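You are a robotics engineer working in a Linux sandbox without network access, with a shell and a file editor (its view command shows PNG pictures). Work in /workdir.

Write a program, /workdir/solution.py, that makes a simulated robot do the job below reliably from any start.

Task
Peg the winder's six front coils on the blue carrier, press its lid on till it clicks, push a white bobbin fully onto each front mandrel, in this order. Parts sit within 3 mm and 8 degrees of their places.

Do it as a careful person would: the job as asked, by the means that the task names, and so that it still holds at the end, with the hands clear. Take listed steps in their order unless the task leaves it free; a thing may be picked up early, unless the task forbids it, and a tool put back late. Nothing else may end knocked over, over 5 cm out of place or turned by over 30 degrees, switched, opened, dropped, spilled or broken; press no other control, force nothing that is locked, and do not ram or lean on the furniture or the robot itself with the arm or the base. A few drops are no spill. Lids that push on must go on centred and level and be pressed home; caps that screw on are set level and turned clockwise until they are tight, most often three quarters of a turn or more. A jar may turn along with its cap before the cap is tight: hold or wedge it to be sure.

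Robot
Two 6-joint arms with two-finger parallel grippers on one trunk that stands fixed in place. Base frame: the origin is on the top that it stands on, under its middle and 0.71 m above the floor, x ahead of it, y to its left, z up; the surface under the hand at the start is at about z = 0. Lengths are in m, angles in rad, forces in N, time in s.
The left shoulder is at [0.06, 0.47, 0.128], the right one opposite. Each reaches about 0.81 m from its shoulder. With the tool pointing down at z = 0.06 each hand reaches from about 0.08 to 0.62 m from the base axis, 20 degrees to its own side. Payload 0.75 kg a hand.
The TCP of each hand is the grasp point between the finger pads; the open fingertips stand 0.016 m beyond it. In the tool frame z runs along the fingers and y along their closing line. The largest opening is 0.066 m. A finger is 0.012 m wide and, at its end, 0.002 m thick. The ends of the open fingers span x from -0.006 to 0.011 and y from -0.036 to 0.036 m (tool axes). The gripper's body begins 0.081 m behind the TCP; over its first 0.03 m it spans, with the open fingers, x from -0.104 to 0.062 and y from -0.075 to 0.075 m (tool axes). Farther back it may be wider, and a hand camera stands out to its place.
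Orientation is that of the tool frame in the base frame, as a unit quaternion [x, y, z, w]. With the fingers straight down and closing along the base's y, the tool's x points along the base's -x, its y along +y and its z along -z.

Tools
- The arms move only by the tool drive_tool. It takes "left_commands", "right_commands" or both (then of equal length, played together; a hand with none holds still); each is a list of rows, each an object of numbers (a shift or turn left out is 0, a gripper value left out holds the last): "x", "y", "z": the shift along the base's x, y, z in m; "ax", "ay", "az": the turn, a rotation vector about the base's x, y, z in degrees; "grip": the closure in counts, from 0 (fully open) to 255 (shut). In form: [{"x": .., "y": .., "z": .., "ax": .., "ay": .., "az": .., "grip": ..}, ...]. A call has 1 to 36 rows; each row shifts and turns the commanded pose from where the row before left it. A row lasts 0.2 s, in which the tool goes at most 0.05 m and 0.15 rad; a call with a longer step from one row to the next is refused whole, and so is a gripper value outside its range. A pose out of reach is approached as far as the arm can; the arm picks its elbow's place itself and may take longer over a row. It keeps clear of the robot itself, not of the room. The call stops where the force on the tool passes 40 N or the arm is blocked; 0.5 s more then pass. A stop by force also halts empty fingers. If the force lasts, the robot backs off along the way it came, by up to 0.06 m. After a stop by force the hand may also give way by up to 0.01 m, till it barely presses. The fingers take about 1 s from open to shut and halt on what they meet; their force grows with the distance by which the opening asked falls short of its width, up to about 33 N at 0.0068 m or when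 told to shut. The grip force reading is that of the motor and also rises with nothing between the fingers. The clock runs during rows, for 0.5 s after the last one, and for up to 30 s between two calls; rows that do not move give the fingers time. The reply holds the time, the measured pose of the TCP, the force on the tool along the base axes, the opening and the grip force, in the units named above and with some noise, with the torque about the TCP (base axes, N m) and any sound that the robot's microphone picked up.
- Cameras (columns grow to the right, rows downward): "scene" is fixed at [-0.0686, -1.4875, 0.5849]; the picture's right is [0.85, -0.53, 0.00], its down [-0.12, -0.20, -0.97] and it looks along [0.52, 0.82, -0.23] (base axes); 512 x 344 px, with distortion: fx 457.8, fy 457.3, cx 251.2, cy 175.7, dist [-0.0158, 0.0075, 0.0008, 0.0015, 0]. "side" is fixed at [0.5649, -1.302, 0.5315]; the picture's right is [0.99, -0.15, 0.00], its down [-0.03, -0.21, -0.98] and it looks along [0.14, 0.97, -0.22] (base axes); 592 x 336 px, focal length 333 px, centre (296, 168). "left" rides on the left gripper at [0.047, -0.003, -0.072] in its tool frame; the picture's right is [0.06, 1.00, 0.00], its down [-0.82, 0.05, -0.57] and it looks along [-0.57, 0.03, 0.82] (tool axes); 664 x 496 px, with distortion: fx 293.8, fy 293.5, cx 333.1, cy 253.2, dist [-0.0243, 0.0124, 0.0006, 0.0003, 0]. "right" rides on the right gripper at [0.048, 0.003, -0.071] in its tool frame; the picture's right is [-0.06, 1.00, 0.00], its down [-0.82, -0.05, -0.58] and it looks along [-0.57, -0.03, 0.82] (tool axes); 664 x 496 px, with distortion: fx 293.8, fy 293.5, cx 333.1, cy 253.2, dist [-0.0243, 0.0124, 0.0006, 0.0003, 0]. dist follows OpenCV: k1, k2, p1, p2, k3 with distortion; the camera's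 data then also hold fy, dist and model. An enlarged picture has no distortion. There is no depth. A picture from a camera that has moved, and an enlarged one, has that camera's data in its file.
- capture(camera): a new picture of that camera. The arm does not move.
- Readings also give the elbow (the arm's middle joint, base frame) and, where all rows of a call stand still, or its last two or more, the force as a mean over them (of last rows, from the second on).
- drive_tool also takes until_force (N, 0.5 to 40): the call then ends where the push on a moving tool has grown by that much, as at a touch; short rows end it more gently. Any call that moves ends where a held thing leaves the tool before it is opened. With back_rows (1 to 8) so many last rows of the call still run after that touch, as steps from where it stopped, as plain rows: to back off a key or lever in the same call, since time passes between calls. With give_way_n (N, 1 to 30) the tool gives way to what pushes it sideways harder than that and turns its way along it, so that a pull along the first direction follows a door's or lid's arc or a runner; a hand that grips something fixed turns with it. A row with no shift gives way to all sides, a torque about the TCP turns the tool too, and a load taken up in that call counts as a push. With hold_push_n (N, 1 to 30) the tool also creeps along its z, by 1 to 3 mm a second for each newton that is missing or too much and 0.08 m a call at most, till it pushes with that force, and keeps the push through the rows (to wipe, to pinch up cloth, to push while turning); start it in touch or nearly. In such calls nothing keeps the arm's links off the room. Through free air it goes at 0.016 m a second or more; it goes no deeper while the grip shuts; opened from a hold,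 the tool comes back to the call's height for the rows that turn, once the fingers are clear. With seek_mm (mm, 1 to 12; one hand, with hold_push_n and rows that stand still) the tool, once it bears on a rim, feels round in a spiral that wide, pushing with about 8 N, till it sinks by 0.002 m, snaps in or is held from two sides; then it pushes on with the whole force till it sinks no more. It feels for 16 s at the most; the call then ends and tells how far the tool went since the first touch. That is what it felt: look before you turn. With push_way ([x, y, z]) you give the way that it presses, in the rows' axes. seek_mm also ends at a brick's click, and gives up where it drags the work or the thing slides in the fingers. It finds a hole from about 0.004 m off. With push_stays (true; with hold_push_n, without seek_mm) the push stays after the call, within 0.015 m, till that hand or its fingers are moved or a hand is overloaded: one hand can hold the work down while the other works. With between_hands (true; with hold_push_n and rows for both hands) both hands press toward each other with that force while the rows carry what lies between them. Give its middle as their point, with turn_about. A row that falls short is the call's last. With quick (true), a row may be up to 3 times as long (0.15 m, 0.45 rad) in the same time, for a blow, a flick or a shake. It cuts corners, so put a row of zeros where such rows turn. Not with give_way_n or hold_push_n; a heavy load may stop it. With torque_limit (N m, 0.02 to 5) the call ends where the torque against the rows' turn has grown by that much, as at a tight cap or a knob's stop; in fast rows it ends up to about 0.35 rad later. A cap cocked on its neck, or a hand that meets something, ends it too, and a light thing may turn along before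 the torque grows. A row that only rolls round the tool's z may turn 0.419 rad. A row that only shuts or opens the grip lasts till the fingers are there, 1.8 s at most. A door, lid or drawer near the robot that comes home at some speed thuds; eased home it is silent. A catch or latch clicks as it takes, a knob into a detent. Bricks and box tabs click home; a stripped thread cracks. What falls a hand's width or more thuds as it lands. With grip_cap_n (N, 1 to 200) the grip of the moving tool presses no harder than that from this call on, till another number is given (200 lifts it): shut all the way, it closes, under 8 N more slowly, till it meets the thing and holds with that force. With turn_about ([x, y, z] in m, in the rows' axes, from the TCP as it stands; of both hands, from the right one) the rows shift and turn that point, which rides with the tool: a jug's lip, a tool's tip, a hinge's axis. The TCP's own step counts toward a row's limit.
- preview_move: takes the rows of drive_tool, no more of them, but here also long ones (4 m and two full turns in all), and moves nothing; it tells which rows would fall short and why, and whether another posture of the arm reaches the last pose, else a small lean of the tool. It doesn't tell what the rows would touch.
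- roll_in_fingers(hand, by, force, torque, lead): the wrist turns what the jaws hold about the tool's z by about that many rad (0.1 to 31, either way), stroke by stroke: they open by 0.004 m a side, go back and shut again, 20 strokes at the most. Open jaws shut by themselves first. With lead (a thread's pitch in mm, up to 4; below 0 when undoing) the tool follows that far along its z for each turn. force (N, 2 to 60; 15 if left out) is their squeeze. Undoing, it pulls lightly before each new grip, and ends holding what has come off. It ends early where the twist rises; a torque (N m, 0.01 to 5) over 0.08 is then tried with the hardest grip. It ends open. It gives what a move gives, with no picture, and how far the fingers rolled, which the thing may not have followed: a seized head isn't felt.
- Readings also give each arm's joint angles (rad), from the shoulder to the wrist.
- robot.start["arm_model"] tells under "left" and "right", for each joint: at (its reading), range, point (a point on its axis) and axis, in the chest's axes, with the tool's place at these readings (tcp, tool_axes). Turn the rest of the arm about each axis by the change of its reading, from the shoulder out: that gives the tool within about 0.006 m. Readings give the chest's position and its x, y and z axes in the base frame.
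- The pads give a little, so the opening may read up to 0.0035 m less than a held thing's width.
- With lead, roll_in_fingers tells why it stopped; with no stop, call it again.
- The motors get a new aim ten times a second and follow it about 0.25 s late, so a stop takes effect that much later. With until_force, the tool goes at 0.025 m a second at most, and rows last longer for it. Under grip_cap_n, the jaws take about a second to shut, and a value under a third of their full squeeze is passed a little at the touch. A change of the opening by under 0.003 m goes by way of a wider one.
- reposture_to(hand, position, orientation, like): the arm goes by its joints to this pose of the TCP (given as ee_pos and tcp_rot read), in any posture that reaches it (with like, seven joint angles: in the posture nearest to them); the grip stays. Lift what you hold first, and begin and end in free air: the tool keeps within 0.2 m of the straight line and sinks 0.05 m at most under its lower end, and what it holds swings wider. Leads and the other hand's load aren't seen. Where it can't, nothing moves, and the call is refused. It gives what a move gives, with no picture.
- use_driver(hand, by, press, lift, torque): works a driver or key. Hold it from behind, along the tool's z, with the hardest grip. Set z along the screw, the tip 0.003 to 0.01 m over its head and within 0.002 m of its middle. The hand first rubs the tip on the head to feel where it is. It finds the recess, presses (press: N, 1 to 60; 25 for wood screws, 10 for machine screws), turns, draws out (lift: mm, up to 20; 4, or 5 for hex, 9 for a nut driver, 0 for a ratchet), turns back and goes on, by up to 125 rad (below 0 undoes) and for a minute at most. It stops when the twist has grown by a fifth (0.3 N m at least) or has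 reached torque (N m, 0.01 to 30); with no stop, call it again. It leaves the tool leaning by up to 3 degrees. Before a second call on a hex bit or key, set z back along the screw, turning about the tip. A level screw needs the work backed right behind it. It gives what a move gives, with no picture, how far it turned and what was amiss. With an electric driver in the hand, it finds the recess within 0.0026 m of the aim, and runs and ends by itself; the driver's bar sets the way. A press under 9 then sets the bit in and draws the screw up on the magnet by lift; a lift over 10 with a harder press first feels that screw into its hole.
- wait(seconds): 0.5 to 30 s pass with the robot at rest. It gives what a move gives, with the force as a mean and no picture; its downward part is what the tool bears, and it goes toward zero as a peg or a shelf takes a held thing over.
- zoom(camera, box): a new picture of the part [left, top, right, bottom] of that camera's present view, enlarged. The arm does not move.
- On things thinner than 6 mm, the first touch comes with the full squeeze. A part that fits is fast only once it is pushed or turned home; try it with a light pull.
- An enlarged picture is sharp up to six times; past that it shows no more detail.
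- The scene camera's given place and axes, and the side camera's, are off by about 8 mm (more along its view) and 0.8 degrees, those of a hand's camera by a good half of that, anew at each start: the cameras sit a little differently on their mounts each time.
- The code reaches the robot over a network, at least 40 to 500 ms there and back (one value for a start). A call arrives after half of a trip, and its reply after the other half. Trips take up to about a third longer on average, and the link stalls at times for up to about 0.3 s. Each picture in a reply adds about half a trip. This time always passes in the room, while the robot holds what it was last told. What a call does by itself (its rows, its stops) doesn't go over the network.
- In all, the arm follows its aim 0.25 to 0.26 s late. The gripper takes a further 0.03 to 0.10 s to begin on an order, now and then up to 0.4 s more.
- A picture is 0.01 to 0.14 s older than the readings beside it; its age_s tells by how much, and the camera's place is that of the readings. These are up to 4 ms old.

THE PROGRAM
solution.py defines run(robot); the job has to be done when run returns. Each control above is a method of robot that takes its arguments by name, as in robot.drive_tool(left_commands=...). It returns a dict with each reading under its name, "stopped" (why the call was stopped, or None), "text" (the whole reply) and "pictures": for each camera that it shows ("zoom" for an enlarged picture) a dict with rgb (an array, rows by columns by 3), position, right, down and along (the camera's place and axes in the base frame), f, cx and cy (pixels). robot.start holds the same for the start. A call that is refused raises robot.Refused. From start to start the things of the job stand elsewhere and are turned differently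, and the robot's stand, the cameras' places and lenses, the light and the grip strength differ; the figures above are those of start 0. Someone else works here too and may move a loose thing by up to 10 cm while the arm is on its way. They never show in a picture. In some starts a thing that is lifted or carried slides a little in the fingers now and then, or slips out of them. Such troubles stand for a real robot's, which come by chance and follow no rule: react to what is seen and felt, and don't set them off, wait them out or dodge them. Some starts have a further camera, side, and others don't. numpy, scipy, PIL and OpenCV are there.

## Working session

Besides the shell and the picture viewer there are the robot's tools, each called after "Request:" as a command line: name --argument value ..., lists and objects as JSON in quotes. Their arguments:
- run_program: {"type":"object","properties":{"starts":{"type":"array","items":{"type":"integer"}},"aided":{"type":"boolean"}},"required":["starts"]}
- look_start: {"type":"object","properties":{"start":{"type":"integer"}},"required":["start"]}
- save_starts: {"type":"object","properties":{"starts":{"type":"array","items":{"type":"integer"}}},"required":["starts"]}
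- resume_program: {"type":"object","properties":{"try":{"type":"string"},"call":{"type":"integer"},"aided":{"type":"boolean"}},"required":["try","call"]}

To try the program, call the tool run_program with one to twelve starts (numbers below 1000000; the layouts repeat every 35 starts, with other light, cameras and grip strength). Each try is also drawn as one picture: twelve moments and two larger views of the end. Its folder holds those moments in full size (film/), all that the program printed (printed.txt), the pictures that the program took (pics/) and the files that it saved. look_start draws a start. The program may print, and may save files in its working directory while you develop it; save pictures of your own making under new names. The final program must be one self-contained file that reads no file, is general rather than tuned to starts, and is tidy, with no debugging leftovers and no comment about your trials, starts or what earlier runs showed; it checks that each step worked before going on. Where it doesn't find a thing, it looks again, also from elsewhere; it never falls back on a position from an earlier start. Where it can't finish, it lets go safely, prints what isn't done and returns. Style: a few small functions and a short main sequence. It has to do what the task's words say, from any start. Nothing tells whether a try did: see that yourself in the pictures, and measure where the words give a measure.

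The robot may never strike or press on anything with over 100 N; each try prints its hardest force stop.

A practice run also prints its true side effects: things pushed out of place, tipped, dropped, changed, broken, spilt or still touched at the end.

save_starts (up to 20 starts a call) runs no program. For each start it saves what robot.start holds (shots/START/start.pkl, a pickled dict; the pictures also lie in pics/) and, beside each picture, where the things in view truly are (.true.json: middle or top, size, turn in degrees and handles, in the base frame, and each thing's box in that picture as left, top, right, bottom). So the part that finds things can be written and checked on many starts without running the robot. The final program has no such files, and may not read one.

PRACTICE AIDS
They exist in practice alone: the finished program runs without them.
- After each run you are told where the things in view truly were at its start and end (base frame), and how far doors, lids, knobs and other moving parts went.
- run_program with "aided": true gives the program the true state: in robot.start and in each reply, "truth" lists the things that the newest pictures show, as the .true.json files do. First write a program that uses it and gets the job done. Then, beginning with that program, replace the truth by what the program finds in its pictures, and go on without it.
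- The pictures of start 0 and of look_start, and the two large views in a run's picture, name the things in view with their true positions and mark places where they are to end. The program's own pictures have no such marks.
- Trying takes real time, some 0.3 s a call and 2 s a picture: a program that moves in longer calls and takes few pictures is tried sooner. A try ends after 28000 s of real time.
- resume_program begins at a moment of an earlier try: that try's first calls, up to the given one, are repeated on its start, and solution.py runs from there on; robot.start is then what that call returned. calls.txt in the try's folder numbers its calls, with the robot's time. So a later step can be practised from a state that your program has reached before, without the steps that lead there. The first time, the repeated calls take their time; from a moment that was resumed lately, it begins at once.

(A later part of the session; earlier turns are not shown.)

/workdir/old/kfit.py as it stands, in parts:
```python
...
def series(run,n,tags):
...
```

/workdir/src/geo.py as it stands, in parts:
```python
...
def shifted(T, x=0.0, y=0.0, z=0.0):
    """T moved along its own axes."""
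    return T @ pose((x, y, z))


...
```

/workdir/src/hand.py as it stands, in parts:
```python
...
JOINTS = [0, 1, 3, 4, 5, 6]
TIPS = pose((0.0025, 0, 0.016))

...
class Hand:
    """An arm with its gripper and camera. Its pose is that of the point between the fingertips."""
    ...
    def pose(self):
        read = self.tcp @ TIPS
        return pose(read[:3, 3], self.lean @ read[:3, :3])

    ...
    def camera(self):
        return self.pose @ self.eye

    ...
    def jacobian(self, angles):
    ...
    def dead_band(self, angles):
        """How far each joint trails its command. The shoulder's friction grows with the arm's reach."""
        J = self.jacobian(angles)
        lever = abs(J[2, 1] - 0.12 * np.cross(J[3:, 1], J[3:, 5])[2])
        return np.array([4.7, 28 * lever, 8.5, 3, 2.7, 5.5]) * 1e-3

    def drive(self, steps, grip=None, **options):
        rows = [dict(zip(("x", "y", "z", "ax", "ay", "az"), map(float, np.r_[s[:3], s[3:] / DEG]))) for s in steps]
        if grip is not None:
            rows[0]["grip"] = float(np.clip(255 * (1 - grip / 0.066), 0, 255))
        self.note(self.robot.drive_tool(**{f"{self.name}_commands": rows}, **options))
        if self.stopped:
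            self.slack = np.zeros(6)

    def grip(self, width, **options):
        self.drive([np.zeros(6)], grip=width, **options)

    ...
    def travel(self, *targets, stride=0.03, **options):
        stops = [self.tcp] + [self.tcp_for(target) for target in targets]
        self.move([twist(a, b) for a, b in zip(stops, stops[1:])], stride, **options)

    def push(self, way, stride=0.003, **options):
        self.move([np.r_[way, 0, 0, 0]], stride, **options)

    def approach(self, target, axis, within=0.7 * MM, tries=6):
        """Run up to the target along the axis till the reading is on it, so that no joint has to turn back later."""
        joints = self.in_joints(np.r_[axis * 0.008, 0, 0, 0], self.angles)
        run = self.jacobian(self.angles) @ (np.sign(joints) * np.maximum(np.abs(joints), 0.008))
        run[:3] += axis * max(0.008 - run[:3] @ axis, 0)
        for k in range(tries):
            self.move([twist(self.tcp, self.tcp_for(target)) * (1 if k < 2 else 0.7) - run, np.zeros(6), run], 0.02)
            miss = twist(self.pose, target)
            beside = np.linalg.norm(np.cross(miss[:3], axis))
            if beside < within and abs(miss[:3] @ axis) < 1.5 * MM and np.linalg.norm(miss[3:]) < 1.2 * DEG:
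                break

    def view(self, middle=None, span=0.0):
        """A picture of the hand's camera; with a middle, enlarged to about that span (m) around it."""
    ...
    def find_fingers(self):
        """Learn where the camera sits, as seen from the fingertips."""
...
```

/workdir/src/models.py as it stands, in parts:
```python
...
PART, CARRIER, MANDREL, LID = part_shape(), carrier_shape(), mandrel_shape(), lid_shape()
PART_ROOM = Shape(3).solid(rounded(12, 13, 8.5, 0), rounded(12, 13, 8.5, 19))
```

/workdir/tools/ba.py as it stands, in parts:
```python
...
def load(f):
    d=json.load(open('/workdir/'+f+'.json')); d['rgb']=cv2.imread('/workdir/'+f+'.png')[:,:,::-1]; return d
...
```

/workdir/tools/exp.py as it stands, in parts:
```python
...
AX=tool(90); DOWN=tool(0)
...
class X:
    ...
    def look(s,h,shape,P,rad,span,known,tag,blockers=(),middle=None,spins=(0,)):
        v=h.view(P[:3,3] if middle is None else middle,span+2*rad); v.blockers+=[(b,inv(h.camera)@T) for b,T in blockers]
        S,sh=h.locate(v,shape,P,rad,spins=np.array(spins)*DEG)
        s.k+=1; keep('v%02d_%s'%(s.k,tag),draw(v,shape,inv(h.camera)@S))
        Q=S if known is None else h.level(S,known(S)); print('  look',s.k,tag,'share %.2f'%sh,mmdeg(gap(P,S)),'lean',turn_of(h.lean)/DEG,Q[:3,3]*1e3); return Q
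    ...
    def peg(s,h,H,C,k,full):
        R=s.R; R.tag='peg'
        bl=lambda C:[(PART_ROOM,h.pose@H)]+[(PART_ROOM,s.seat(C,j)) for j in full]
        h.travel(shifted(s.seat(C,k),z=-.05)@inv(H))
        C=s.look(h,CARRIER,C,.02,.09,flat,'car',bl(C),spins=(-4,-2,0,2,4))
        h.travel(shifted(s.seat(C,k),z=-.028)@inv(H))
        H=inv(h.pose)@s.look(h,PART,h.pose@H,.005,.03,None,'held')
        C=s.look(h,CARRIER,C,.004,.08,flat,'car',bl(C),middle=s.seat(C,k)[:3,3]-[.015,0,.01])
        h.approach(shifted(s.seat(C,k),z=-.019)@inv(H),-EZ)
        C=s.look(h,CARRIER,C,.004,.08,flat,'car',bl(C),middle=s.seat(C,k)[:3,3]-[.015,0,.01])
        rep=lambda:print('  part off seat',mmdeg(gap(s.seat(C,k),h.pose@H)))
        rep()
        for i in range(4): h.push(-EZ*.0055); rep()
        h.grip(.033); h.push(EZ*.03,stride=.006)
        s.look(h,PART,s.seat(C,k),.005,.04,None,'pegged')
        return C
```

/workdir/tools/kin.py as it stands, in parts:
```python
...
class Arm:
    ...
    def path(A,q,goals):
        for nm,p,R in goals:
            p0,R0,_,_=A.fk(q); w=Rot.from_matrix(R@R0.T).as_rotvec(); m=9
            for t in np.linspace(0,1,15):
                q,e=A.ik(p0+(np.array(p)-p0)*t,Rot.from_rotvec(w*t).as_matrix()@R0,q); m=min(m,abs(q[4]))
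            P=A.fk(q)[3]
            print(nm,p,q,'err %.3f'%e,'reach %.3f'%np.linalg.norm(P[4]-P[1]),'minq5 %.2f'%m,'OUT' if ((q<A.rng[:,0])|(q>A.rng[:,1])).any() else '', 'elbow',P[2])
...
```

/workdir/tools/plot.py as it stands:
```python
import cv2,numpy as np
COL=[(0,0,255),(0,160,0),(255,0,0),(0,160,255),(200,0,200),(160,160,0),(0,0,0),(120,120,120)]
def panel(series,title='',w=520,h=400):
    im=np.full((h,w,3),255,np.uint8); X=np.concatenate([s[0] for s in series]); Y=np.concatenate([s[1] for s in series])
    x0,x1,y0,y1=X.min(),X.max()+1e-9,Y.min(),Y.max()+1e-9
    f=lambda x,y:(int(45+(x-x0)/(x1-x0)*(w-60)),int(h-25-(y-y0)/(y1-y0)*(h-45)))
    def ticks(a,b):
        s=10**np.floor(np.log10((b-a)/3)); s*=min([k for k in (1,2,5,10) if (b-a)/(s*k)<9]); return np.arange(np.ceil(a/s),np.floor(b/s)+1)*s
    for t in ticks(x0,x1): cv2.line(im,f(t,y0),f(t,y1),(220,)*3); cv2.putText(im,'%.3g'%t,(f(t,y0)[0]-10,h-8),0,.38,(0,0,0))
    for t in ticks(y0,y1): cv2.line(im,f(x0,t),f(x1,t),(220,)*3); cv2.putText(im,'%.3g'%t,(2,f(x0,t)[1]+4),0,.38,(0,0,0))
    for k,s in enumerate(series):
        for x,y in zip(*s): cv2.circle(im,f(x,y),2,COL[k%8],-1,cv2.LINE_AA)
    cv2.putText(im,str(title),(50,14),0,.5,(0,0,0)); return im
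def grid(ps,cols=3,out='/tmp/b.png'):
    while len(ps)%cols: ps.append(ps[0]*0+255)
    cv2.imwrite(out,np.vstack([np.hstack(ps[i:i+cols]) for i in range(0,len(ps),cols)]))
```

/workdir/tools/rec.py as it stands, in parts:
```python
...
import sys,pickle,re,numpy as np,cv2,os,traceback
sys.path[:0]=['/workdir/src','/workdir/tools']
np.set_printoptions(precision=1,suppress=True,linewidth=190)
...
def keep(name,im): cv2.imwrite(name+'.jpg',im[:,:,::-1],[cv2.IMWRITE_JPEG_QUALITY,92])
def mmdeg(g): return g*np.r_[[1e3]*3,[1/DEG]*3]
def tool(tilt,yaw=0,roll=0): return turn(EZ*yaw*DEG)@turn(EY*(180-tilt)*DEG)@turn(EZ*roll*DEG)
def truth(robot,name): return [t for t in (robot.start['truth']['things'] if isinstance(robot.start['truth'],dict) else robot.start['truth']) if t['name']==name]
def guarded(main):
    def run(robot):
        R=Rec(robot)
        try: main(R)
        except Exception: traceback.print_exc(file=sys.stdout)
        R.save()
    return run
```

View /tmp/b.png

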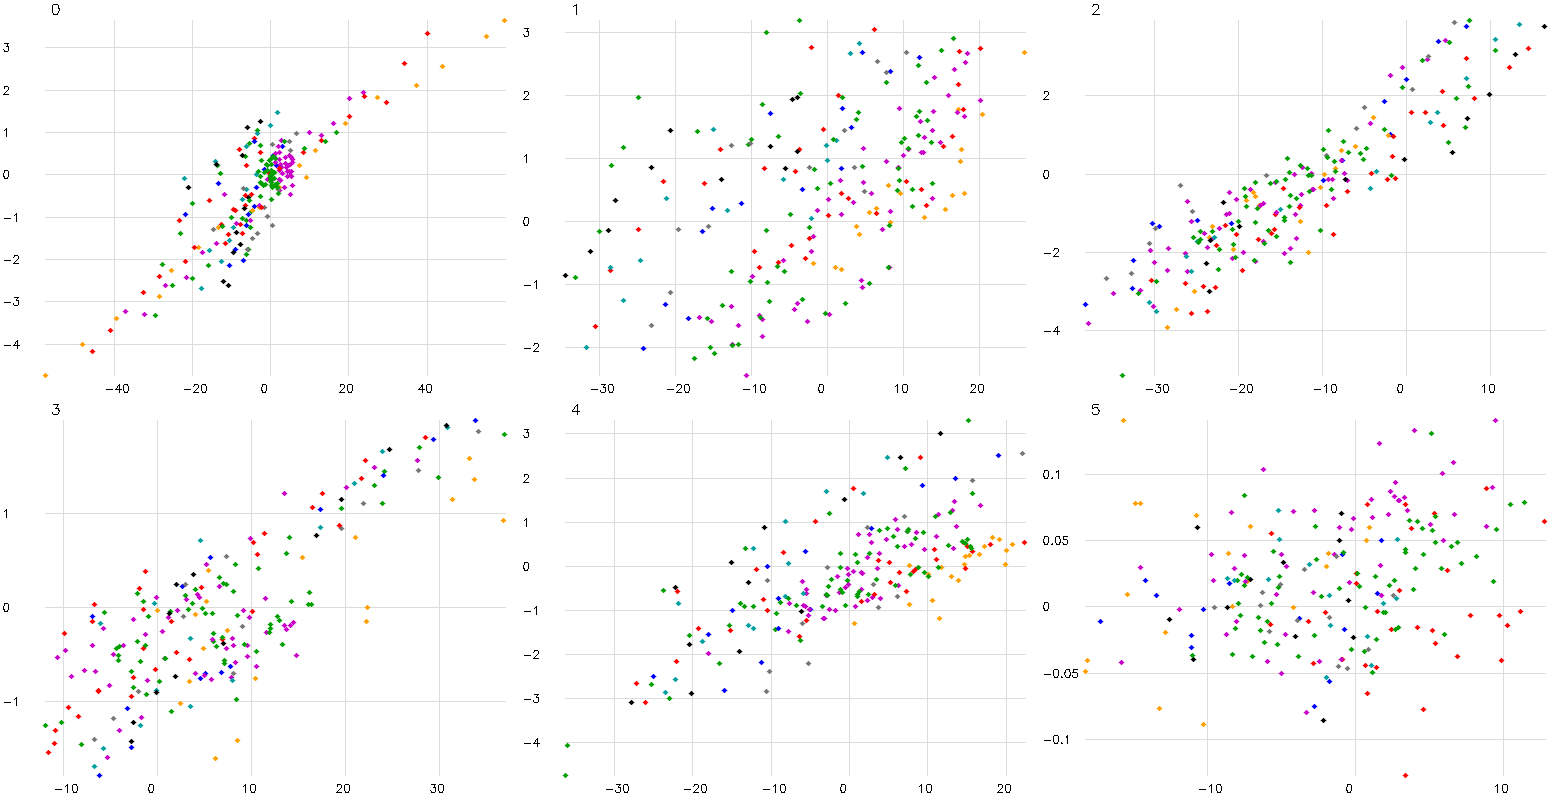

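```bash
cd /workdir; cat > old/kfit2.py <<'EOF'
from kfit import *
from scipy.optimize import least_squares
np.set_printoptions(precision=2,suppress=True,linewidth=190)
D=pickle.load(open(f'/workdir/runs/015_start0/log.pkl','rb'))
class R: start=D['start']
SS=[]
for r in ('015_start0','015_start2'):
    for a in ('left','right'):
        h=Hand(R,a)
        for S in series(r,a,('k','turret')): SS.append((h.jacobian(S[0,0]),h.dead_band(S[0,0]),S))
def model(p,J,band,S):
    K=p[:6]; b=band*p[6:12]; out=[]; tau=np.zeros(6); slack=np.zeros(6); last=S[0,1]
    for s in S:
        d=s[1]-last; last=s[1]
        ns=np.clip(slack+d,-b,b); tau=tau+K*(d-(ns-slack)); slack=ns
        out.append(-np.linalg.solve(J.T,tau+K*slack*p[12:18]))
    return np.array(out)
w=np.r_[1,1,1,8,8,8]
def res(p):
    r=[]
    for J,band,S in SS:
        e=(model(p,J,band,S)-S[:,3])*w; r.append((e-e.mean(0)).ravel())
    return np.r_[np.concatenate(r),(p[6:12]-1)*10,(p[12:]-.5)*3]
p=least_squares(res,np.r_[50,250,210,78,80,10,np.ones(6),np.ones(6)*.5],loss='soft_l1',f_scale=2).x
print(p.reshape(3,6)); r=res(p)[:-12].reshape(-1,6); print(r.std(0)/w)
for J,band,S in SS:
    C=J@np.diag(1/p[:6])@J.T; print(S[0,0],'C[:,x] mm/N, deg/N',mmdeg(C[:,0]),'C[:,z]',mmdeg(C[:,2]))
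grid([panel([(model(p,J,b,S)[:,j]-model(p,J,b,S)[:,j].mean()+S[:,3,j].mean(),S[:,3,j]) for J,b,S in SS],j) for j in range(6)])
EOF
cd old; python3 kfit2.py
```

```text
[[ 27.95  92.33  80.22  19.62  38.63 -15.11]
 [  0.68   0.56   0.88   0.99   1.04   1.  ]
 [ -0.88  -0.03   0.49   1.24   1.3    1.  ]]
[3.97 4.85 1.48 0.1  0.21 0.41]
[ 1.29  0.36  1.76 -1.78  1.29  2.18] C[:,x] mm/N, deg/N [ 6.21  4.65 -0.06 -0.02  0.02  0.88] C[:,z] [-0.06 -0.42  5.48 -0.41 -0.62 -0.11]
[ 1.35  0.66  1.24 -1.68  1.31  1.95] C[:,x] mm/N, deg/N [ 9.46  5.75 -0.12 -0.    0.02  1.07] C[:,z] [-0.12  0.    6.74 -0.48 -0.65 -0.08]
[ 1.22  0.22  1.97 -1.77  1.29  2.22] C[:,x] mm/N, deg/N [ 4.27 -3.85  0.06  0.02 -0.01 -0.7 ] C[:,z] [ 0.06  0.56  4.85  0.33 -0.62  0.12]
[ 0.33 -0.54  2.76 -2.63  0.73  2.75] C[:,x] mm/N, deg/N [ 0.55 -0.35  0.55  0.02 -0.05 -0.09] C[:,z] [ 0.55  0.14  4.43  0.05 -0.77 -0.01]
[ 0.84 -0.3   2.59 -2.09  1.04  2.43] C[:,x] mm/N, deg/N [ 1.01 -1.38  0.35  0.04 -0.04 -0.29] C[:,z] [ 0.35  0.61  4.01  0.17 -0.66  0.07]
[ 1.07  0.26  1.89 -1.81  1.17  2.18] C[:,x] mm/N, deg/N [ 4.04  4.29  0.16 -0.01 -0.03  0.66] C[:,z] [ 0.16 -0.5   5.36 -0.29 -0.68 -0.1 ]
[ 1.17  0.52  1.45 -1.67  1.22  1.97] C[:,x] mm/N, deg/N [ 6.72  5.78  0.07  0.   -0.03  0.87] C[:,z] [ 0.07 -0.22  6.41 -0.35 -0.7  -0.09]
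[ 1.16  0.4   1.68 -1.78  1.19  2.12] C[:,x] mm/N, deg/N [ 5.81 -5.24  0.04  0.02 -0.01 -0.83] C[:,z] [ 0.04  0.39  5.93  0.36 -0.68  0.09]
[ 0.49 -0.3   2.58 -2.46  0.78  2.63] C[:,x] mm/N, deg/N [ 0.85 -1.1   0.62  0.04 -0.08 -0.21] C[:,z] [ 0.62  0.29  4.6   0.12 -0.76  0.  ]
[ 0.85 -0.08  2.38 -2.1   1.    2.42] C[:,x] mm/N, deg/N [ 1.71 -2.38  0.37  0.04 -0.05 -0.42] C[:,z] [ 0.37  0.58  4.54  0.22 -0.69  0.06]
```

View /tmp/b.png

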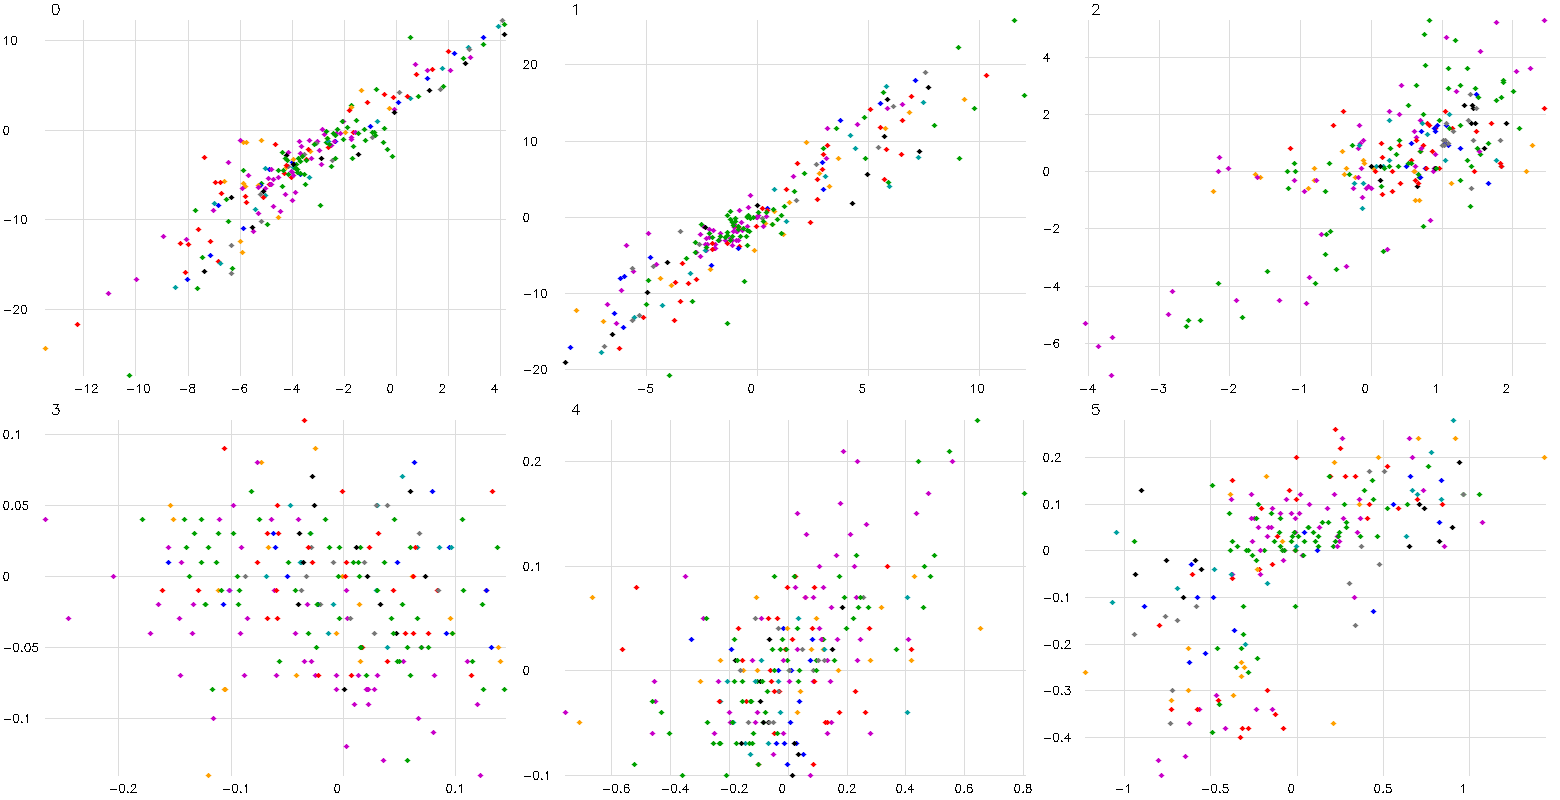

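```bash
cd /workdir/old; cat > k3.py <<'EOF'
from kfit import *
np.set_printoptions(precision=2,suppress=True,linewidth=220,formatter={'float':lambda v:'%6.2f'%v})
for r,a,i in (('015_start0','left',0),('015_start0','right',0),('015_start0','right',1)):
    S=series(r,a,('k',))[i]; print(S[0,0])
    for s in S: print('dq',np.round(s[1]*1e3).astype(int),'tau',s[2],'W',s[3],'d',mmdeg(s[4]))
EOF
python3 k3.py
```

```text
[  1.29   0.36   1.76  -1.78   1.29   2.18]
dq [-16  -4 -16  -6 -19  -1] tau [ -0.61   1.14  -1.51  -0.89  -1.42  -0.04] W [ -8.10   8.30   0.00  -0.04   0.03   0.15] d [  6.86  -0.88   5.86  -0.89  -0.01  -0.21]
dq [-23  -2 -20 -11 -27   0] tau [ -1.08   2.76  -2.47  -1.30  -2.66   0.03] W [-14.60  15.80   1.50   0.03   0.05   0.03] d [ 10.06  -0.98   6.16  -0.97  -0.01  -0.29]
dq [ -5  -8 -10  -1 -11   1] tau [ -0.47   0.84  -0.80  -0.44  -0.76  -0.04] W [ -4.80   5.00   0.30  -0.04   0.04  -0.05] d [  2.06  -0.98   6.16  -0.97  -0.01  -0.29]
dq [ -7 -16  -2   5 -12   6] tau [ -0.73   0.60   0.45   0.21  -0.08   0.03] W [ -1.50  -0.70   1.40   0.03   0.07   0.11] d [  2.26   2.02   6.36  -1.36   0.34  -0.06]
dq [ -8 -21   4  10  -8  10] tau [ -1.17   0.64   1.24   0.69   0.31  -0.01] W [ -0.20  -3.80   2.10  -0.01   0.00   0.10] d [  2.46   5.02   6.46  -1.60   0.52   0.34]
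dq [-10 -25   8  16  -4  11] tau [ -0.82  -0.13   1.94   1.06   1.02  -0.00] W [  4.00  -8.20   1.70  -0.01  -0.03   0.09] d [  3.06   7.82   6.36  -1.76   0.70   0.82]
dq [-11 -29  12  22   1   4] tau [ -1.42  -0.78   2.73   1.56   1.76  -0.02] W [  6.20 -13.10   1.50  -0.03  -0.09   0.10] d [  3.46  10.62   6.46  -1.44   0.78   1.31]
dq [-12 -31  15  29   9   5] tau [ -1.62  -1.67   3.20   1.81   2.47  -0.02] W [  8.80 -17.20   0.70  -0.03  -0.06   0.11] d [  3.86  13.52   6.66  -1.61   0.80   1.96]
dq [ -8  -4 -16   0 -11  -3] tau [  0.60   0.79  -1.02  -0.65  -1.00  -0.04] W [ -3.30   6.30   0.00  -0.04   0.03   0.00] d [  3.76  -1.08   5.96  -0.89  -0.00  -0.05]
dq [ -6   0 -22  -3 -15  -6] tau [  0.23   1.45  -1.31  -0.74  -1.45  -0.01] W [ -6.00   8.90   0.70  -0.01   0.02  -0.06] d [  3.26  -3.98   5.96  -0.80  -0.02  -0.45]
dq [ -4   1 -23 -10 -22  -3] tau [  0.87   1.99  -1.84  -1.07  -2.15  -0.01] W [ -7.40  12.70   0.90  -0.01  -0.02  -0.04] d [  2.46  -6.78   5.76  -0.80  -0.11  -1.10]
dq [ -3   6 -30 -11 -26  -6] tau [  0.53   3.04  -2.71  -1.45  -3.10   0.06] W [-12.40  18.60   1.60   0.06  -0.01  -0.16] d [  2.26  -9.68   5.76  -0.80  -0.12  -1.42]
dq [ -7 -14  -1  -7 -22   9] tau [ -1.38   1.14  -0.11   0.03  -0.58   0.09] W [ -5.30   2.40   1.70   0.09   0.04   0.07] d [  2.36  -0.88   5.96  -1.20   0.15  -0.86]
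[  1.22   0.22   1.97  -1.77   1.29   2.22]
dq [-13   2 -30   5 -18 -17] tau [ -0.19   1.80  -1.27  -0.76  -1.54  -0.01] W [ -8.40  -7.80   1.60   0.01   0.02  -0.13] d [  6.50   3.07   5.75   0.61   0.26  -0.09]
dq [-22   5 -33  -3 -25 -13] tau [ -0.93   2.68  -2.93  -1.49  -2.49   0.01] W [-16.60 -14.50   1.40  -0.01   0.03   0.00] d [  9.70   2.87   5.65   0.69   0.18  -0.01]
dq [ -2  -3 -21   8  -9 -14] tau [  0.14   0.50  -1.27  -0.62  -0.72   0.02] W [ -4.40  -5.30  -0.40  -0.02   0.01   0.10] d [  1.70   3.07   5.65   0.61   0.18   0.07]
dq [  1   3 -29   7  -9 -10] tau [  0.45   1.49  -1.34  -0.69  -1.41  -0.00] W [ -6.20  -8.00   1.00   0.00  -0.07   0.06] d [  1.70   5.97   5.65   0.94   0.09   0.23]
dq [  2   8 -33  -3 -11  -8] tau [  0.22   2.37  -2.20  -1.07  -2.18   0.02] W [-11.00 -12.60   1.60  -0.02  -0.08   0.16] d [  1.80   8.77   5.65   0.77  -0.23   0.71]
dq [  3  12 -38  -6 -16 -11] tau [  0.68   2.60  -3.32  -1.78  -2.82  -0.02] W [-14.00 -17.10   0.80   0.02  -0.03   0.15] d [  1.80  11.67   5.65   0.69  -0.24   1.12]
dq [ -4  -7 -10  -7 -15   2] tau [ -0.30   1.71  -0.17  -0.09  -1.00   0.05] W [ -4.90  -4.10   2.70  -0.05   0.03  -0.03] d [  1.60   2.87   5.65   0.94  -0.15   0.71]
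dq [ -4 -11  -8   3 -10  -1] tau [ -0.74   0.28   0.36   0.23   0.00   0.04] W [ -1.30   1.20   0.90  -0.04   0.00  -0.10] d [  1.50   0.07   5.65   1.02   0.09   0.15]
dq [ -6 -15  -2   6  -6   2] tau [ -0.93   0.21   1.03   0.53   0.34   0.01] W [  0.40   3.60   1.40  -0.01   0.04  -0.12] d [  1.50  -2.83   5.65   1.10   0.10  -0.26]
dq [ -6 -16  -3  17   3  -4] tau [ -1.20  -0.15   1.87   1.04   0.85  -0.01] W [  3.10   7.20   1.50   0.01  -0.05  -0.10] d [  1.70  -5.73   5.75   1.10   0.27  -1.07]
dq [ -7 -18   0  24   9  -1] tau [ -2.01  -1.53   2.42   1.40   1.83  -0.02] W [  5.80  12.70  -0.20   0.02  -0.09  -0.17] d [  1.80  -8.43   5.45   1.34   0.35  -1.63]
dq [ -9 -21   4  29  14  -2] tau [ -1.77  -1.32   3.39   1.78   1.99  -0.06] W [  8.60  15.00   1.00   0.06  -0.07  -0.22] d [  2.20 -11.33   5.35   1.34   0.44  -2.12]
dq [-11 -24   7  34  19  -3] tau [ -2.14  -2.01   3.76   1.99   2.51  -0.08] W [ 10.30  18.00   0.20   0.08  -0.07  -0.24] d [  2.50 -14.03   5.55   1.34   0.44  -2.60]
dq [ -4   2 -25   5  -5 -11] tau [  0.79   0.84  -1.18  -0.70  -0.99  -0.03] W [ -3.60  -6.30   0.10   0.03   0.00   0.04] d [  3.00   3.07   5.65   0.69  -0.06  -0.18]
[  0.33  -0.54   2.76  -2.63   0.73   2.75]
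dq [ -3  26 -28   4  10  -2] tau [ -0.77   2.69  -3.92  -0.07  -0.19   0.03] W [-24.30  -0.80   0.90  -0.03   0.09  -0.04] d [  7.62   0.34   5.33   0.11  -0.60  -0.54]
dq [  7   8 -18  22   8 -18] tau [  0.23  -0.02  -0.48  -0.15   0.02  -0.04] W [ -1.10  -0.90  -0.70   0.04  -0.05   0.02] d [  3.62   0.44   5.33   0.11  -0.60  -0.54]
dq [ 11  13 -18   7  12  -8] tau [  0.57   0.06  -0.57  -0.25  -0.03   0.00] W [ -1.40  -2.30  -0.30   0.00   0.07   0.12] d [  3.82   3.44   5.23  -0.06  -0.77   0.11]
dq [ 19  16 -19   5  13  -9] tau [  1.22   0.18  -0.66  -0.44  -0.24   0.04] W [ -1.40  -4.40  -0.20  -0.04   0.05   0.16] d [  3.92   6.34   5.13  -0.23  -0.77   0.59]
dq [ 27  18 -21   3  14  -7] tau [  1.82   0.44  -1.92  -0.78  -0.33   0.06] W [ -5.70  -6.90  -1.00  -0.06   0.06   0.19] d [  4.02   9.34   5.13  -0.23  -0.78   1.08]
dq [ 37  18 -23  10  11 -15] tau [  2.11   1.14  -1.34  -0.76  -0.79   0.08] W [ -6.30  -8.00   0.70  -0.08   0.00   0.24] d [  3.92  12.24   5.23  -0.31  -0.62   1.49]
dq [ 44  18 -23   2   8 -11] tau [  2.56   0.95  -1.62  -1.02  -0.86   0.07] W [ -5.90  -8.90   0.10  -0.07   0.01   0.10] d [  3.72  15.74   5.33  -0.40  -0.62   2.21]
dq [ 55  20 -25   9  12 -15] tau [  3.26   1.70  -3.01  -1.41  -1.19   0.08] W [-12.40 -12.20   0.00  -0.08   0.00   0.20] d [  3.72  18.64   5.33  -0.40  -0.62   2.54]
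dq [ 60  17 -27   6   1 -16] tau [  3.66   1.77  -3.47  -1.60  -1.31   0.14] W [-13.60 -13.70  -0.10  -0.14   0.07   0.24] d [  3.62  21.64   5.43  -0.41  -0.38   3.19]
dq [  2  10 -13   0  15   1] tau [ -0.29   0.44  -1.21  -0.03   0.04   0.06] W [ -6.20   0.80  -0.40  -0.06   0.01  -0.24] d [  3.02   0.64   4.93   0.10  -0.93  -0.21]
dq [ -5   8 -12   5  15  -2] tau [ -0.83   0.57  -2.00   0.07   0.25   0.04] W [ -9.70   2.00  -1.00  -0.04   0.01  -0.25] d [  3.02  -2.36   4.93   0.19  -0.93  -0.78]
dq [-13   6 -10   5  15   1] tau [ -1.25   0.20  -0.34   0.40   0.22   0.05] W [ -3.30   4.00   0.10  -0.05   0.02  -0.21] d [  3.02  -5.36   4.83   0.35  -0.93  -1.27]
dq [-18   6 -10  15  17  -4] tau [ -1.71   0.15  -0.00   0.53   0.26  -0.00] W [ -2.40   5.70   0.30   0.00   0.02  -0.27] d [  3.12  -8.36   4.83   0.52  -0.92  -1.91]
dq [-25   4  -8  21  17  -7] tau [ -2.26  -0.21   0.14   0.74   0.44   0.02] W [ -0.90   7.70  -0.10  -0.02   0.04  -0.31] d [  3.12 -11.36   4.73   0.61  -0.92  -2.48]
dq [-28   4  -8  37  20 -18] tau [ -2.87  -0.08   0.61   0.93   0.35  -0.05] W [ -0.30   9.80   0.40   0.05  -0.02  -0.37] d [  3.22 -14.36   4.63   0.69  -0.91  -3.21]
dq [-40   2  -6  31  18 -13] tau [ -3.41  -0.77   0.70   1.15   0.64  -0.02] W [  2.50  11.60  -0.60   0.02   0.00  -0.30] d [  3.22 -17.36   4.53   0.78  -0.91  -3.61]
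dq [-48   1  -4  34  21 -13] tau [ -4.02  -0.72   1.45   1.35   0.49  -0.08] W [  4.40  13.80   0.10   0.08  -0.04  -0.32] d [  3.22 -20.56   4.43   0.86  -0.99  -4.18]
dq [-58  -2  -2  33  19 -10] tau [ -4.73  -0.66   0.98   1.58   0.61  -0.09] W [  2.40  15.50  -0.20   0.09  -0.01  -0.26] d [  3.02 -23.66   4.43   1.03  -0.99  -4.67]
dq [  9  16 -17  22  20 -15] tau [ -0.05   0.42  -0.79  -0.00   0.03   0.01] W [ -4.10  -1.00   0.00  -0.01   0.04   0.20] d [  4.22   0.34   4.63   0.11  -0.77  -0.70]
```

```bash
cd /workdir
python3 - <<'EOF'
import re
s=open('src/hand.py').read()
s=s.replace("TIPS = pose","STIFFNESS = np.array([72, 150, 170, 60, 110, 10])\nTIPS = pose")
s=s.replace('''    def approach(self''','''    def spring(self, force):
        """How far the command has to lie beyond the soft arm for the hand to press with that force."""
        J = self.jacobian(self.angles)
        return J @ (J[:3].T @ force / STIFFNESS)

    def slide(self, axis, length, most, aside=np.zeros(3)):
        """Force a tight part along the axis, by that length or till the most force fails. Returns how far it went."""
        start, force, done = self.tcp[:3, 3], 6.0, 0.0
        self.push(axis * 0.002)
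        lead = np.r_[axis * 0.002, 0, 0, 0]
        while done < length and force <= most and not self.stopped:
            aim = np.r_[axis * (done + 0.002), 0, 0, 0] + self.spring(axis * force + aside)
            self.drive([(aim - lead) / 3] * 3 + [np.zeros(6)])
            lead, before, done = aim, done, (self.tcp[:3, 3] - start) @ axis
            force += 3 * (done - before < 0.0015)
        if done < length and not self.stopped:
            self.drive([(np.r_[axis * done, 0, 0, 0] - lead) / 5] * 5)
        return done

    def approach(self''')
open('src/hand.py','w').write(s)
EOF
cat > solution.py <<'EOF'
import sys; sys.path.insert(0,'/workdir/tools')
from exp import *
def main(R):
    x=X(R); h=Hand(R,'right'); l=Hand(R,'left')
    cs=sorted([t['centre'] for t in truth(R,'wound coil') if t['centre'][0]<.5],key=lambda c:c[1]); X0=cs[0][0]
    for hand,idx in ((l,(5,4)),(h,(3,0,1))):
      for ci in idx:
        c=np.array(cs[ci]); P=pose(c-EX*.0095,AX); R.tag='go'
        if ci==idx[0]: hand.travel(pose([.27,hand.pose[1,3]*.6+c[1]*.4,.32],tool(45)),shifted(P,z=-.06),grip=.045); print('fingers',hand.find_fingers())
        else: hand.travel(shifted(P,z=-.06),grip=.045)
        kn=lambda S:AX
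        P=x.look(hand,PART,P,.03,.04,kn,'far',spins=(-6,-3,0,3,6))
        hand.travel(shifted(P,z=-.012),grip=.035)
        P=x.look(hand,PART,P,.005,.035,kn,'near'); R.tag='settle'
        hand.approach(shifted(P,z=-.004),EX); R.tag='in'
        hand.travel(shifted(P,z=.011),stride=.004); print('  miss',mmdeg(gap(shifted(P,z=.011),hand.pose)))
        hand.grip(0); H=inv(hand.pose)@P; R.tag='pull'
        print('  pulled',hand.slide(-EX,.017,32,-EZ*4))
        R.tag='back'
        hand.travel(shifted(P,z=-.04,x=-.02)@inv(H))
        S=x.look(hand,PART,hand.pose@H,.005,.03,None,'held'); H=inv(hand.pose)@S; print('  H',mmdeg(gap(np.eye(4),H)))
        bl=lambda:[(PART_ROOM,hand.pose@H)]
        x.look(hand,MANDREL,P,.004,.04,None,'mand',bl(),middle=shifted(P,z=.012)[:3,3])
        hand.travel(shifted(P,z=-.02,x=-.016)@inv(H))
        M=x.look(hand,MANDREL,P,.004,.04,None,'mand',bl(),middle=shifted(P,z=.012)[:3,3])
        eye=hand.camera[:3,3]; m=shifted(M,z=.01)[:3,3]; m=eye+(m-eye)*(P[0,3]+.01-eye[0])/(m-eye)[0]; M=pose(m-EX*.01,AX); print('  M-P',(M-P)[:3,3]*1e3)
        R.tag='aim'; hand.approach(shifted(M,z=-.018)@inv(H),EX)
        rep=lambda:print('  part off seat',mmdeg(gap(M,hand.pose@H)))
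        rep(); keep('w%d_a'%ci,hand.view(M[:3,3],.06).rgb)
        R.tag='enter'; hand.push(EX*.006); rep()
        R.tag='push'; print('  pushed',hand.slide(EX,.03,24)); rep()
        R.tag='leave'; hand.grip(.036); hand.travel(shifted(P,z=-.02))
        x.look(hand,PART,P,.005,.035,kn,'seated'); hand.travel(shifted(P,z=-.06))
      hand.travel(pose([.27,.3 if hand is l else -.3,.32],tool(45)))
run=guarded(main)
EOF
```

```text
(no output)
```

Request:
run_program --starts '[0,2]' --aided true

```text
start 0: the program ran to its end; ended at 266 s after 202 calls; force stops 4, the hardest at 48 N; side effects: turret was changed; picture: runs/016_start0/film.png
truly, at the start (base frame, m): blue coil carrier middle [0.235, 0.048, 0.013], turned -88.0 degrees; wound coil middle [0.398, 0.074, 0.227], turned -90.0 degrees; wound coil middle [0.398, -0.026, 0.227], turned -90.0 degrees; wound coil middle [0.398, -0.126, 0.227], turned -90.0 degrees; wound coil middle [0.398, -0.226, 0.227], turned -90.0 degrees; wound coil middle [0.398, -0.326, 0.227], turned -90.0 degrees; wound coil middle [0.398, -0.426, 0.227], turned -90.0 degrees; clear carrier lid middle [0.233, -0.118, 0.024], turned -101.0 degrees; wound coil middle [0.635, 0.074, 0.297], turned -90.0 degrees; wound coil middle [0.635, -0.026, 0.297], turned -90.0 degrees; wound coil middle [0.635, -0.126, 0.297], turned -90.0 degrees; wound coil middle [0.635, -0.226, 0.297], turned -90.0 degrees; wound coil middle [0.635, -0.326, 0.297], turned -90.0 degrees; wound coil middle [0.635, -0.426, 0.297], turned -90.0 degrees; white bobbin middle [0.26, -0.381, 0.019], turned -91.0 degrees; white bobbin middle [0.259, -0.425, 0.019], turned -91.0 degrees
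truly, at the end (base frame, m): blue coil carrier middle [0.235, 0.048, 0.013], turned -88.0 degrees; wound coil middle [0.376, -0.032, 0.103], turned -148.0 degrees; wound coil middle [0.413, -0.004, 0.1], turned -30.0 degrees; wound coil middle [0.303, -0.313, 0.01], turned 161.0 degrees; wound coil middle [0.394, -0.226, 0.282], turned -90.0 degrees; wound coil middle [0.394, -0.326, 0.282], turned -90.0 degrees; wound coil middle [0.394, -0.426, 0.282], turned -90.0 degrees; clear carrier lid middle [0.233, -0.118, 0.024], turned -101.0 degrees; wound coil middle [0.638, 0.074, 0.242], turned -90.0 degrees; wound coil middle [0.638, -0.226, 0.242], turned -90.0 degrees; wound coil middle [0.638, -0.426, 0.242], turned -90.0 degrees; white bobbin middle [0.26, -0.381, 0.019], turned -91.0 degrees; white bobbin middle [0.259, -0.425, 0.019], turned -91.0 degrees; white bobbin middle [0.259, -0.469, 0.019], turned -91.0 degrees; white bobbin middle [0.218, -0.38, 0.019], turned -91.0 degrees; white bobbin middle [0.217, -0.424, 0.019], turned -91.0 degrees
9 0.1  
174 in r t 229.8 [ 366.8 -301.8  254.7] F [-1.4 -2.   0.1] w 34.9 0.1  
  miss [ 0.2  1.1 -0.8 -0.3 -0.1 -0. ]
175 in r t 231.2 [ 367.7 -301.3  254.4] F [-1.4 -2.  -0.9] w 0.2 25.7  
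176 pull r t 232.2 [ 365.4 -301.3  255.7] F [1.1 0.6 0. ] w 0.2 25.5  
177 pull r t 233.8 [ 361.9 -298.5  251.6] F [1.9 2.1 0.4] w 0.2 26.0  
178 pull r t 235.3 [ 357.1 -297.5  250.3] F [ 2.6  3.3 -0.1] w 0.2 25.6  
179 pull r t 236.9 [ 352.1 -298.4  251. ] F [2.8 2.4 0.1] w 0.2 25.8  
180 pull r t 238.5 [ 346.9 -298.1  250.6] F [2.4 2.3 0.1] w 0.2 25.9  
  pulled 0.02080000000000004
181 back r t 239.7 [ 327.8 -302.1  272.1] F [ 0.7 -0.5 -2.4] w 0.2 25.4  
  look 27 held share 0.48 [ 2.5  2.8 -2.1  0.5  0.9  2. ] lean [ 1.4 -6.1 -0.8] [ 330.1 -300.7  265.9]
  H [  2.    1.9 -12.6   0.7   0.8   2. ]
  look 28 mand share 0.43 [-0.1 -2.6  5.7  2.1 -1.5  2. ] lean [ 1.4 -6.1 -0.8] [ 377.9 -305.3  250.8]
184 back r t 241.8 [ 350.  -305.2  272.2] F [-1.4 -2.1 -1. ] w 0.2 25.7  
  look 29 mand share 0.53 [ 2.4 -2.7 -1.7  1.5 -1.9  1.4] lean [ 1.4 -6.1 -0.8] [ 370.5 -305.5  248.3]
  M-P [ 0.  -3.  -1.7]
186 aim r t 243.8 [ 351.6 -307.4  254.6] F [-1.9 -2.2 -0.5] w 0.2 26.2  
187 aim r t 245.2 [ 349.8 -306.4  256.8] F [-1.5 -2.4 -1.8] w 0.2 25.8  
188 aim r t 246.6 [ 350.3 -308.   255.1] F [-2.2 -2.3 -0.5] w 0.2 25.6  
  part off seat [  0.1  -0.3 -18.8   0.1   0.1  -0. ]
190 enter r t 248.4 [ 356.  -307.5  255.2] F [-2.8 -2.3 -0.5] w 0.2 25.6  
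  part off seat [  0.    0.2 -13.1   0.1   0.1  -0. ]
191 push r t 249.4 [ 358.4 -308.6  255.5] F [-3.1 -1.9  0.1] w 0.2 25.7  
192 push r t 251.0 [ 361.3 -310.6  255.9] F [-1.8 -2.6 -1. ] w 0.2 25.8  
193 push r t 252.8 [ 366.6 -310.4  256.8] F [-1.9 -1.7  0. ] w 0.2 26.0  
194 push r t 254.3 [ 371.6 -310.9  255.7] F [-2.1 -1.8 -0.5] w 0.2 26.1  
195 push r t 255.9 [ 376.6 -310.7  255.1] F [-1.5 -1.8 -1.3] w 0.2 26.0  
196 push r t 257.5 [ 381.6 -310.2  255.5] F [-3.2 -1.8 -0.9] w 0.2 26.2  
197 push r t 259.1 [ 387.1 -310.3  255. ] F [-1.9 -1.8 -0.4] w 0.2 25.6  
  pushed 0.031100000000000017
  part off seat [ 0.2 -2.7 18.   0.8  0.1  0.1]
198 leave r t 260.6 [ 386.9 -310.4  255.8] F [-2.5 -1.1 -0.5] w 36.3 0.1  
199 leave r t 261.8 [ 337.3 -302.   256.9] F [ 0.9  2.8 -0.6] w 36.3 0.1  
  look 30 seated share 0.44 [-4.2  4.5  0.5  0.6 -0.2 -0.2] lean [ 1.5 -5.9 -0.2] [ 372.7 -298.1  254.9]
201 leave r t 263.7 [ 297.1 -302.9  256. ] F [0.7 2.7 0.8] w 36.3 0.0  
202 leave r t 266.1 [ 261.  -297.5  334.5] F [-2.3 -1.7 -2.3] w 36.3 0.2

start 2: the program ran to its end; ended at 314 s after 222 calls; force stops 5, the hardest at 47 N; side effects: none; picture: runs/016_start2/film.png
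truly, at the start (base frame, m): blue coil carrier middle [0.241, 0.098, 0.013], turned -96.0 degrees; wound coil middle [0.448, 0.124, 0.227], turned -90.0 degrees; wound coil middle [0.448, 0.024, 0.227], turned -90.0 degrees; wound coil middle [0.448, -0.076, 0.227], turned -90.0 degrees; wound coil middle [0.448, -0.176, 0.227], turned -90.0 degrees; wound coil middle [0.448, -0.276, 0.227], turned -90.0 degrees; wound coil middle [0.448, -0.376, 0.227], turned -90.0 degrees; clear carrier lid middle [0.296, -0.074, 0.024], turned -115.0 degrees; wound coil middle [0.685, 0.124, 0.297], turned -90.0 degrees; wound coil middle [0.685, 0.024, 0.297], turned -90.0 degrees; wound coil middle [0.685, -0.076, 0.297], turned -90.0 degrees; wound coil middle [0.685, -0.176, 0.297], turned -90.0 degrees; wound coil middle [0.685, -0.276, 0.297], turned -90.0 degrees; wound coil middle [0.685, -0.376, 0.297], turned -90.0 degrees; white bobbin middle [0.295, -0.351, 0.019], turned -105.0 degrees; white bobbin middle [0.284, -0.393, 0.019], turned -105.0 degrees
truly, at the end (base frame, m): blue coil carrier middle [0.241, 0.098, 0.013], turned -96.0 degrees; wound coil middle [0.449, 0.124, 0.227], turned -90.0 degrees; wound coil middle [0.455, 0.014, 0.1], turned -90.0 degrees; wound coil middle [0.473, -0.12, 0.1], turned 143.0 degrees; wound coil middle [0.448, -0.176, 0.227], turned -90.0 degrees; wound coil middle [0.449, -0.276, 0.227], turned -90.0 degrees; wound coil middle [0.449, -0.376, 0.227], turned -90.0 degrees; clear carrier lid middle [0.296, -0.074, 0.024], turned -115.0 degrees; wound coil middle [0.685, 0.124, 0.297], turned -90.0 degrees; wound coil middle [0.685, 0.024, 0.297], turned -90.0 degrees; wound coil middle [0.685, -0.076, 0.297], turned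 -90.0 degrees; wound coil middle [0.685, -0.176, 0.297], turned -90.0 degrees; wound coil middle [0.685, -0.276, 0.297], turned -90.0 degrees; wound coil middle [0.685, -0.376, 0.297], turned -90.0 degrees; white bobbin middle [0.295, -0.351, 0.019], turned -105.0 degrees; white bobbin middle [0.284, -0.393, 0.019], turned -105.0 degrees
 F [ 1.8  1.6 -0.3] w 23.1 32.9  
  pulled 0.027200000000000002
196 back r t 278.6 [ 390.3 -270.8  246. ] F [ 3.   2.2 -1. ] w 23.1 33.1  
  look 27 held share 0.87 [ 0.2 -0.1  0.2 -0.  -1.2  0. ] lean [ 0.9 -1.9 -1.8] [ 395.  -270.9  243. ]
  H [ -0.9  -0.1 -11.4  -0.2  -1.3  -0.3]
  look 28 mand share 0.73 [-0.8  0.2 -2.6  0.1  1.1  0.3] lean [ 0.9 -1.9 -1.8] [ 433.1 -269.4  225.6]
199 back r t 281.1 [ 411.1 -269.2  244.8] F [-2.  -0.9  0.2] w 23.1 32.7  
  look 29 mand share 0.82 [ 0.4  0.3 -4.6 -0.4 -1.6  0. ] lean [ 0.9 -1.9 -1.8] [ 431.1 -269.4  224.5]
  M-P [0.  0.1 1.1]
201 aim r t 283.2 [ 412.6 -269.   229.1] F [-1.6 -2.9 -0.5] w 23.1 32.8  
202 aim r t 284.7 [ 413.1 -270.1  227.7] F [-1.8 -1.5  0. ] w 23.1 33.5  
  part off seat [  0.4  -0.2 -18.2  -0.1   0.2   0.4]
204 enter r t 286.7 [ 417.7 -269.5  228.7] F [-8.5 -4.3  1.4] w 23.1 32.9  
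  part off seat [ -0.6   0.4 -13.6  -0.1   0.    0.4]
205 push r t 287.7 [ 419.  -269.5  228.4] F [-12.4  -5.1   1.4] w 23.1 33.1  
206 push r t 289.3 [ 420.  -269.4  228. ] F [-14.5  -4.3   1. ] w 23.1 33.0  
207 push r t 291.0 [ 421.7 -269.6  228.2] F [-17.4  -4.4   1.2] w 23.1 33.2  
208 push r t 292.6 [ 423.8 -269.4  228.1] F [-16.5  -5.1   2. ] w 23.1 33.2  
209 push r t 294.2 [ 425.7 -269.4  228.2] F [-17.1  -5.5   1.1] w 23.1 33.1  
210 push r t 295.9 [ 427.2 -269.6  228.1] F [-17.4  -5.    1.4] w 23.1 33.3  
211 push r t 297.6 [ 429.4 -269.5  227.9] F [-16.9  -5.1   1.2] w 23.1 32.8  
212 push r t 299.2 [ 432.6 -269.4  228.2] F [-16.6  -5.    0.2] w 23.1 32.7  
213 push r t 300.8 [ 433.  -269.6  228.1] F [-27.6  -9.6   1.6] w 23.0 32.4  
214 push r t 302.4 [ 433.2 -269.8  227.9] F [-31.6  -8.5   3.2] w 23.0 33.2  
215 push r t 304.1 [ 435.6 -269.5  227.8] F [-28.   -7.3   1. ] w 21.9 33.0  
216 push r t 305.7 [ 435.8 -269.5  227.7] F [-37.7  -9.9   2.4] w 21.9 33.2  
217 push r t 307.0 [ 435.7 -269.3  227.9] F [ 0.8 -0.3  0.8] w 21.9 32.7 stopped in row 3 (right hand): the force on the tool passed its limit at 40 N (the reading 
  pushed 0.01799999999999996
  part off seat [ 0.2  0.6  4.4  0.3 -0.1  0.5]
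218 leave r t 308.2 [ 435.6 -269.6  227.8] F [-0.8  0.   0.4] w 36.0 0.1  
219 leave r t 309.5 [ 400.1 -270.6  227.9] F [ 2.9  2.3 -1.2] w 36.0 0.1  
  look 30 seated share 0.74 [-0.4  0.1  1.8  0.1 -1.   0.3] lean [ 0.6 -0.8 -1.7] [ 437.6 -269.5  224.8]
221 leave r t 311.6 [ 359.5 -268.7  230.5] F [ 0.5  2.1 -1. ] w 36.0 0.0  
222 leave r t 314.1 [ 260.9 -297.4  335.8] F [-1.8 -1.7 -1.4] w 36.0 0.0
```

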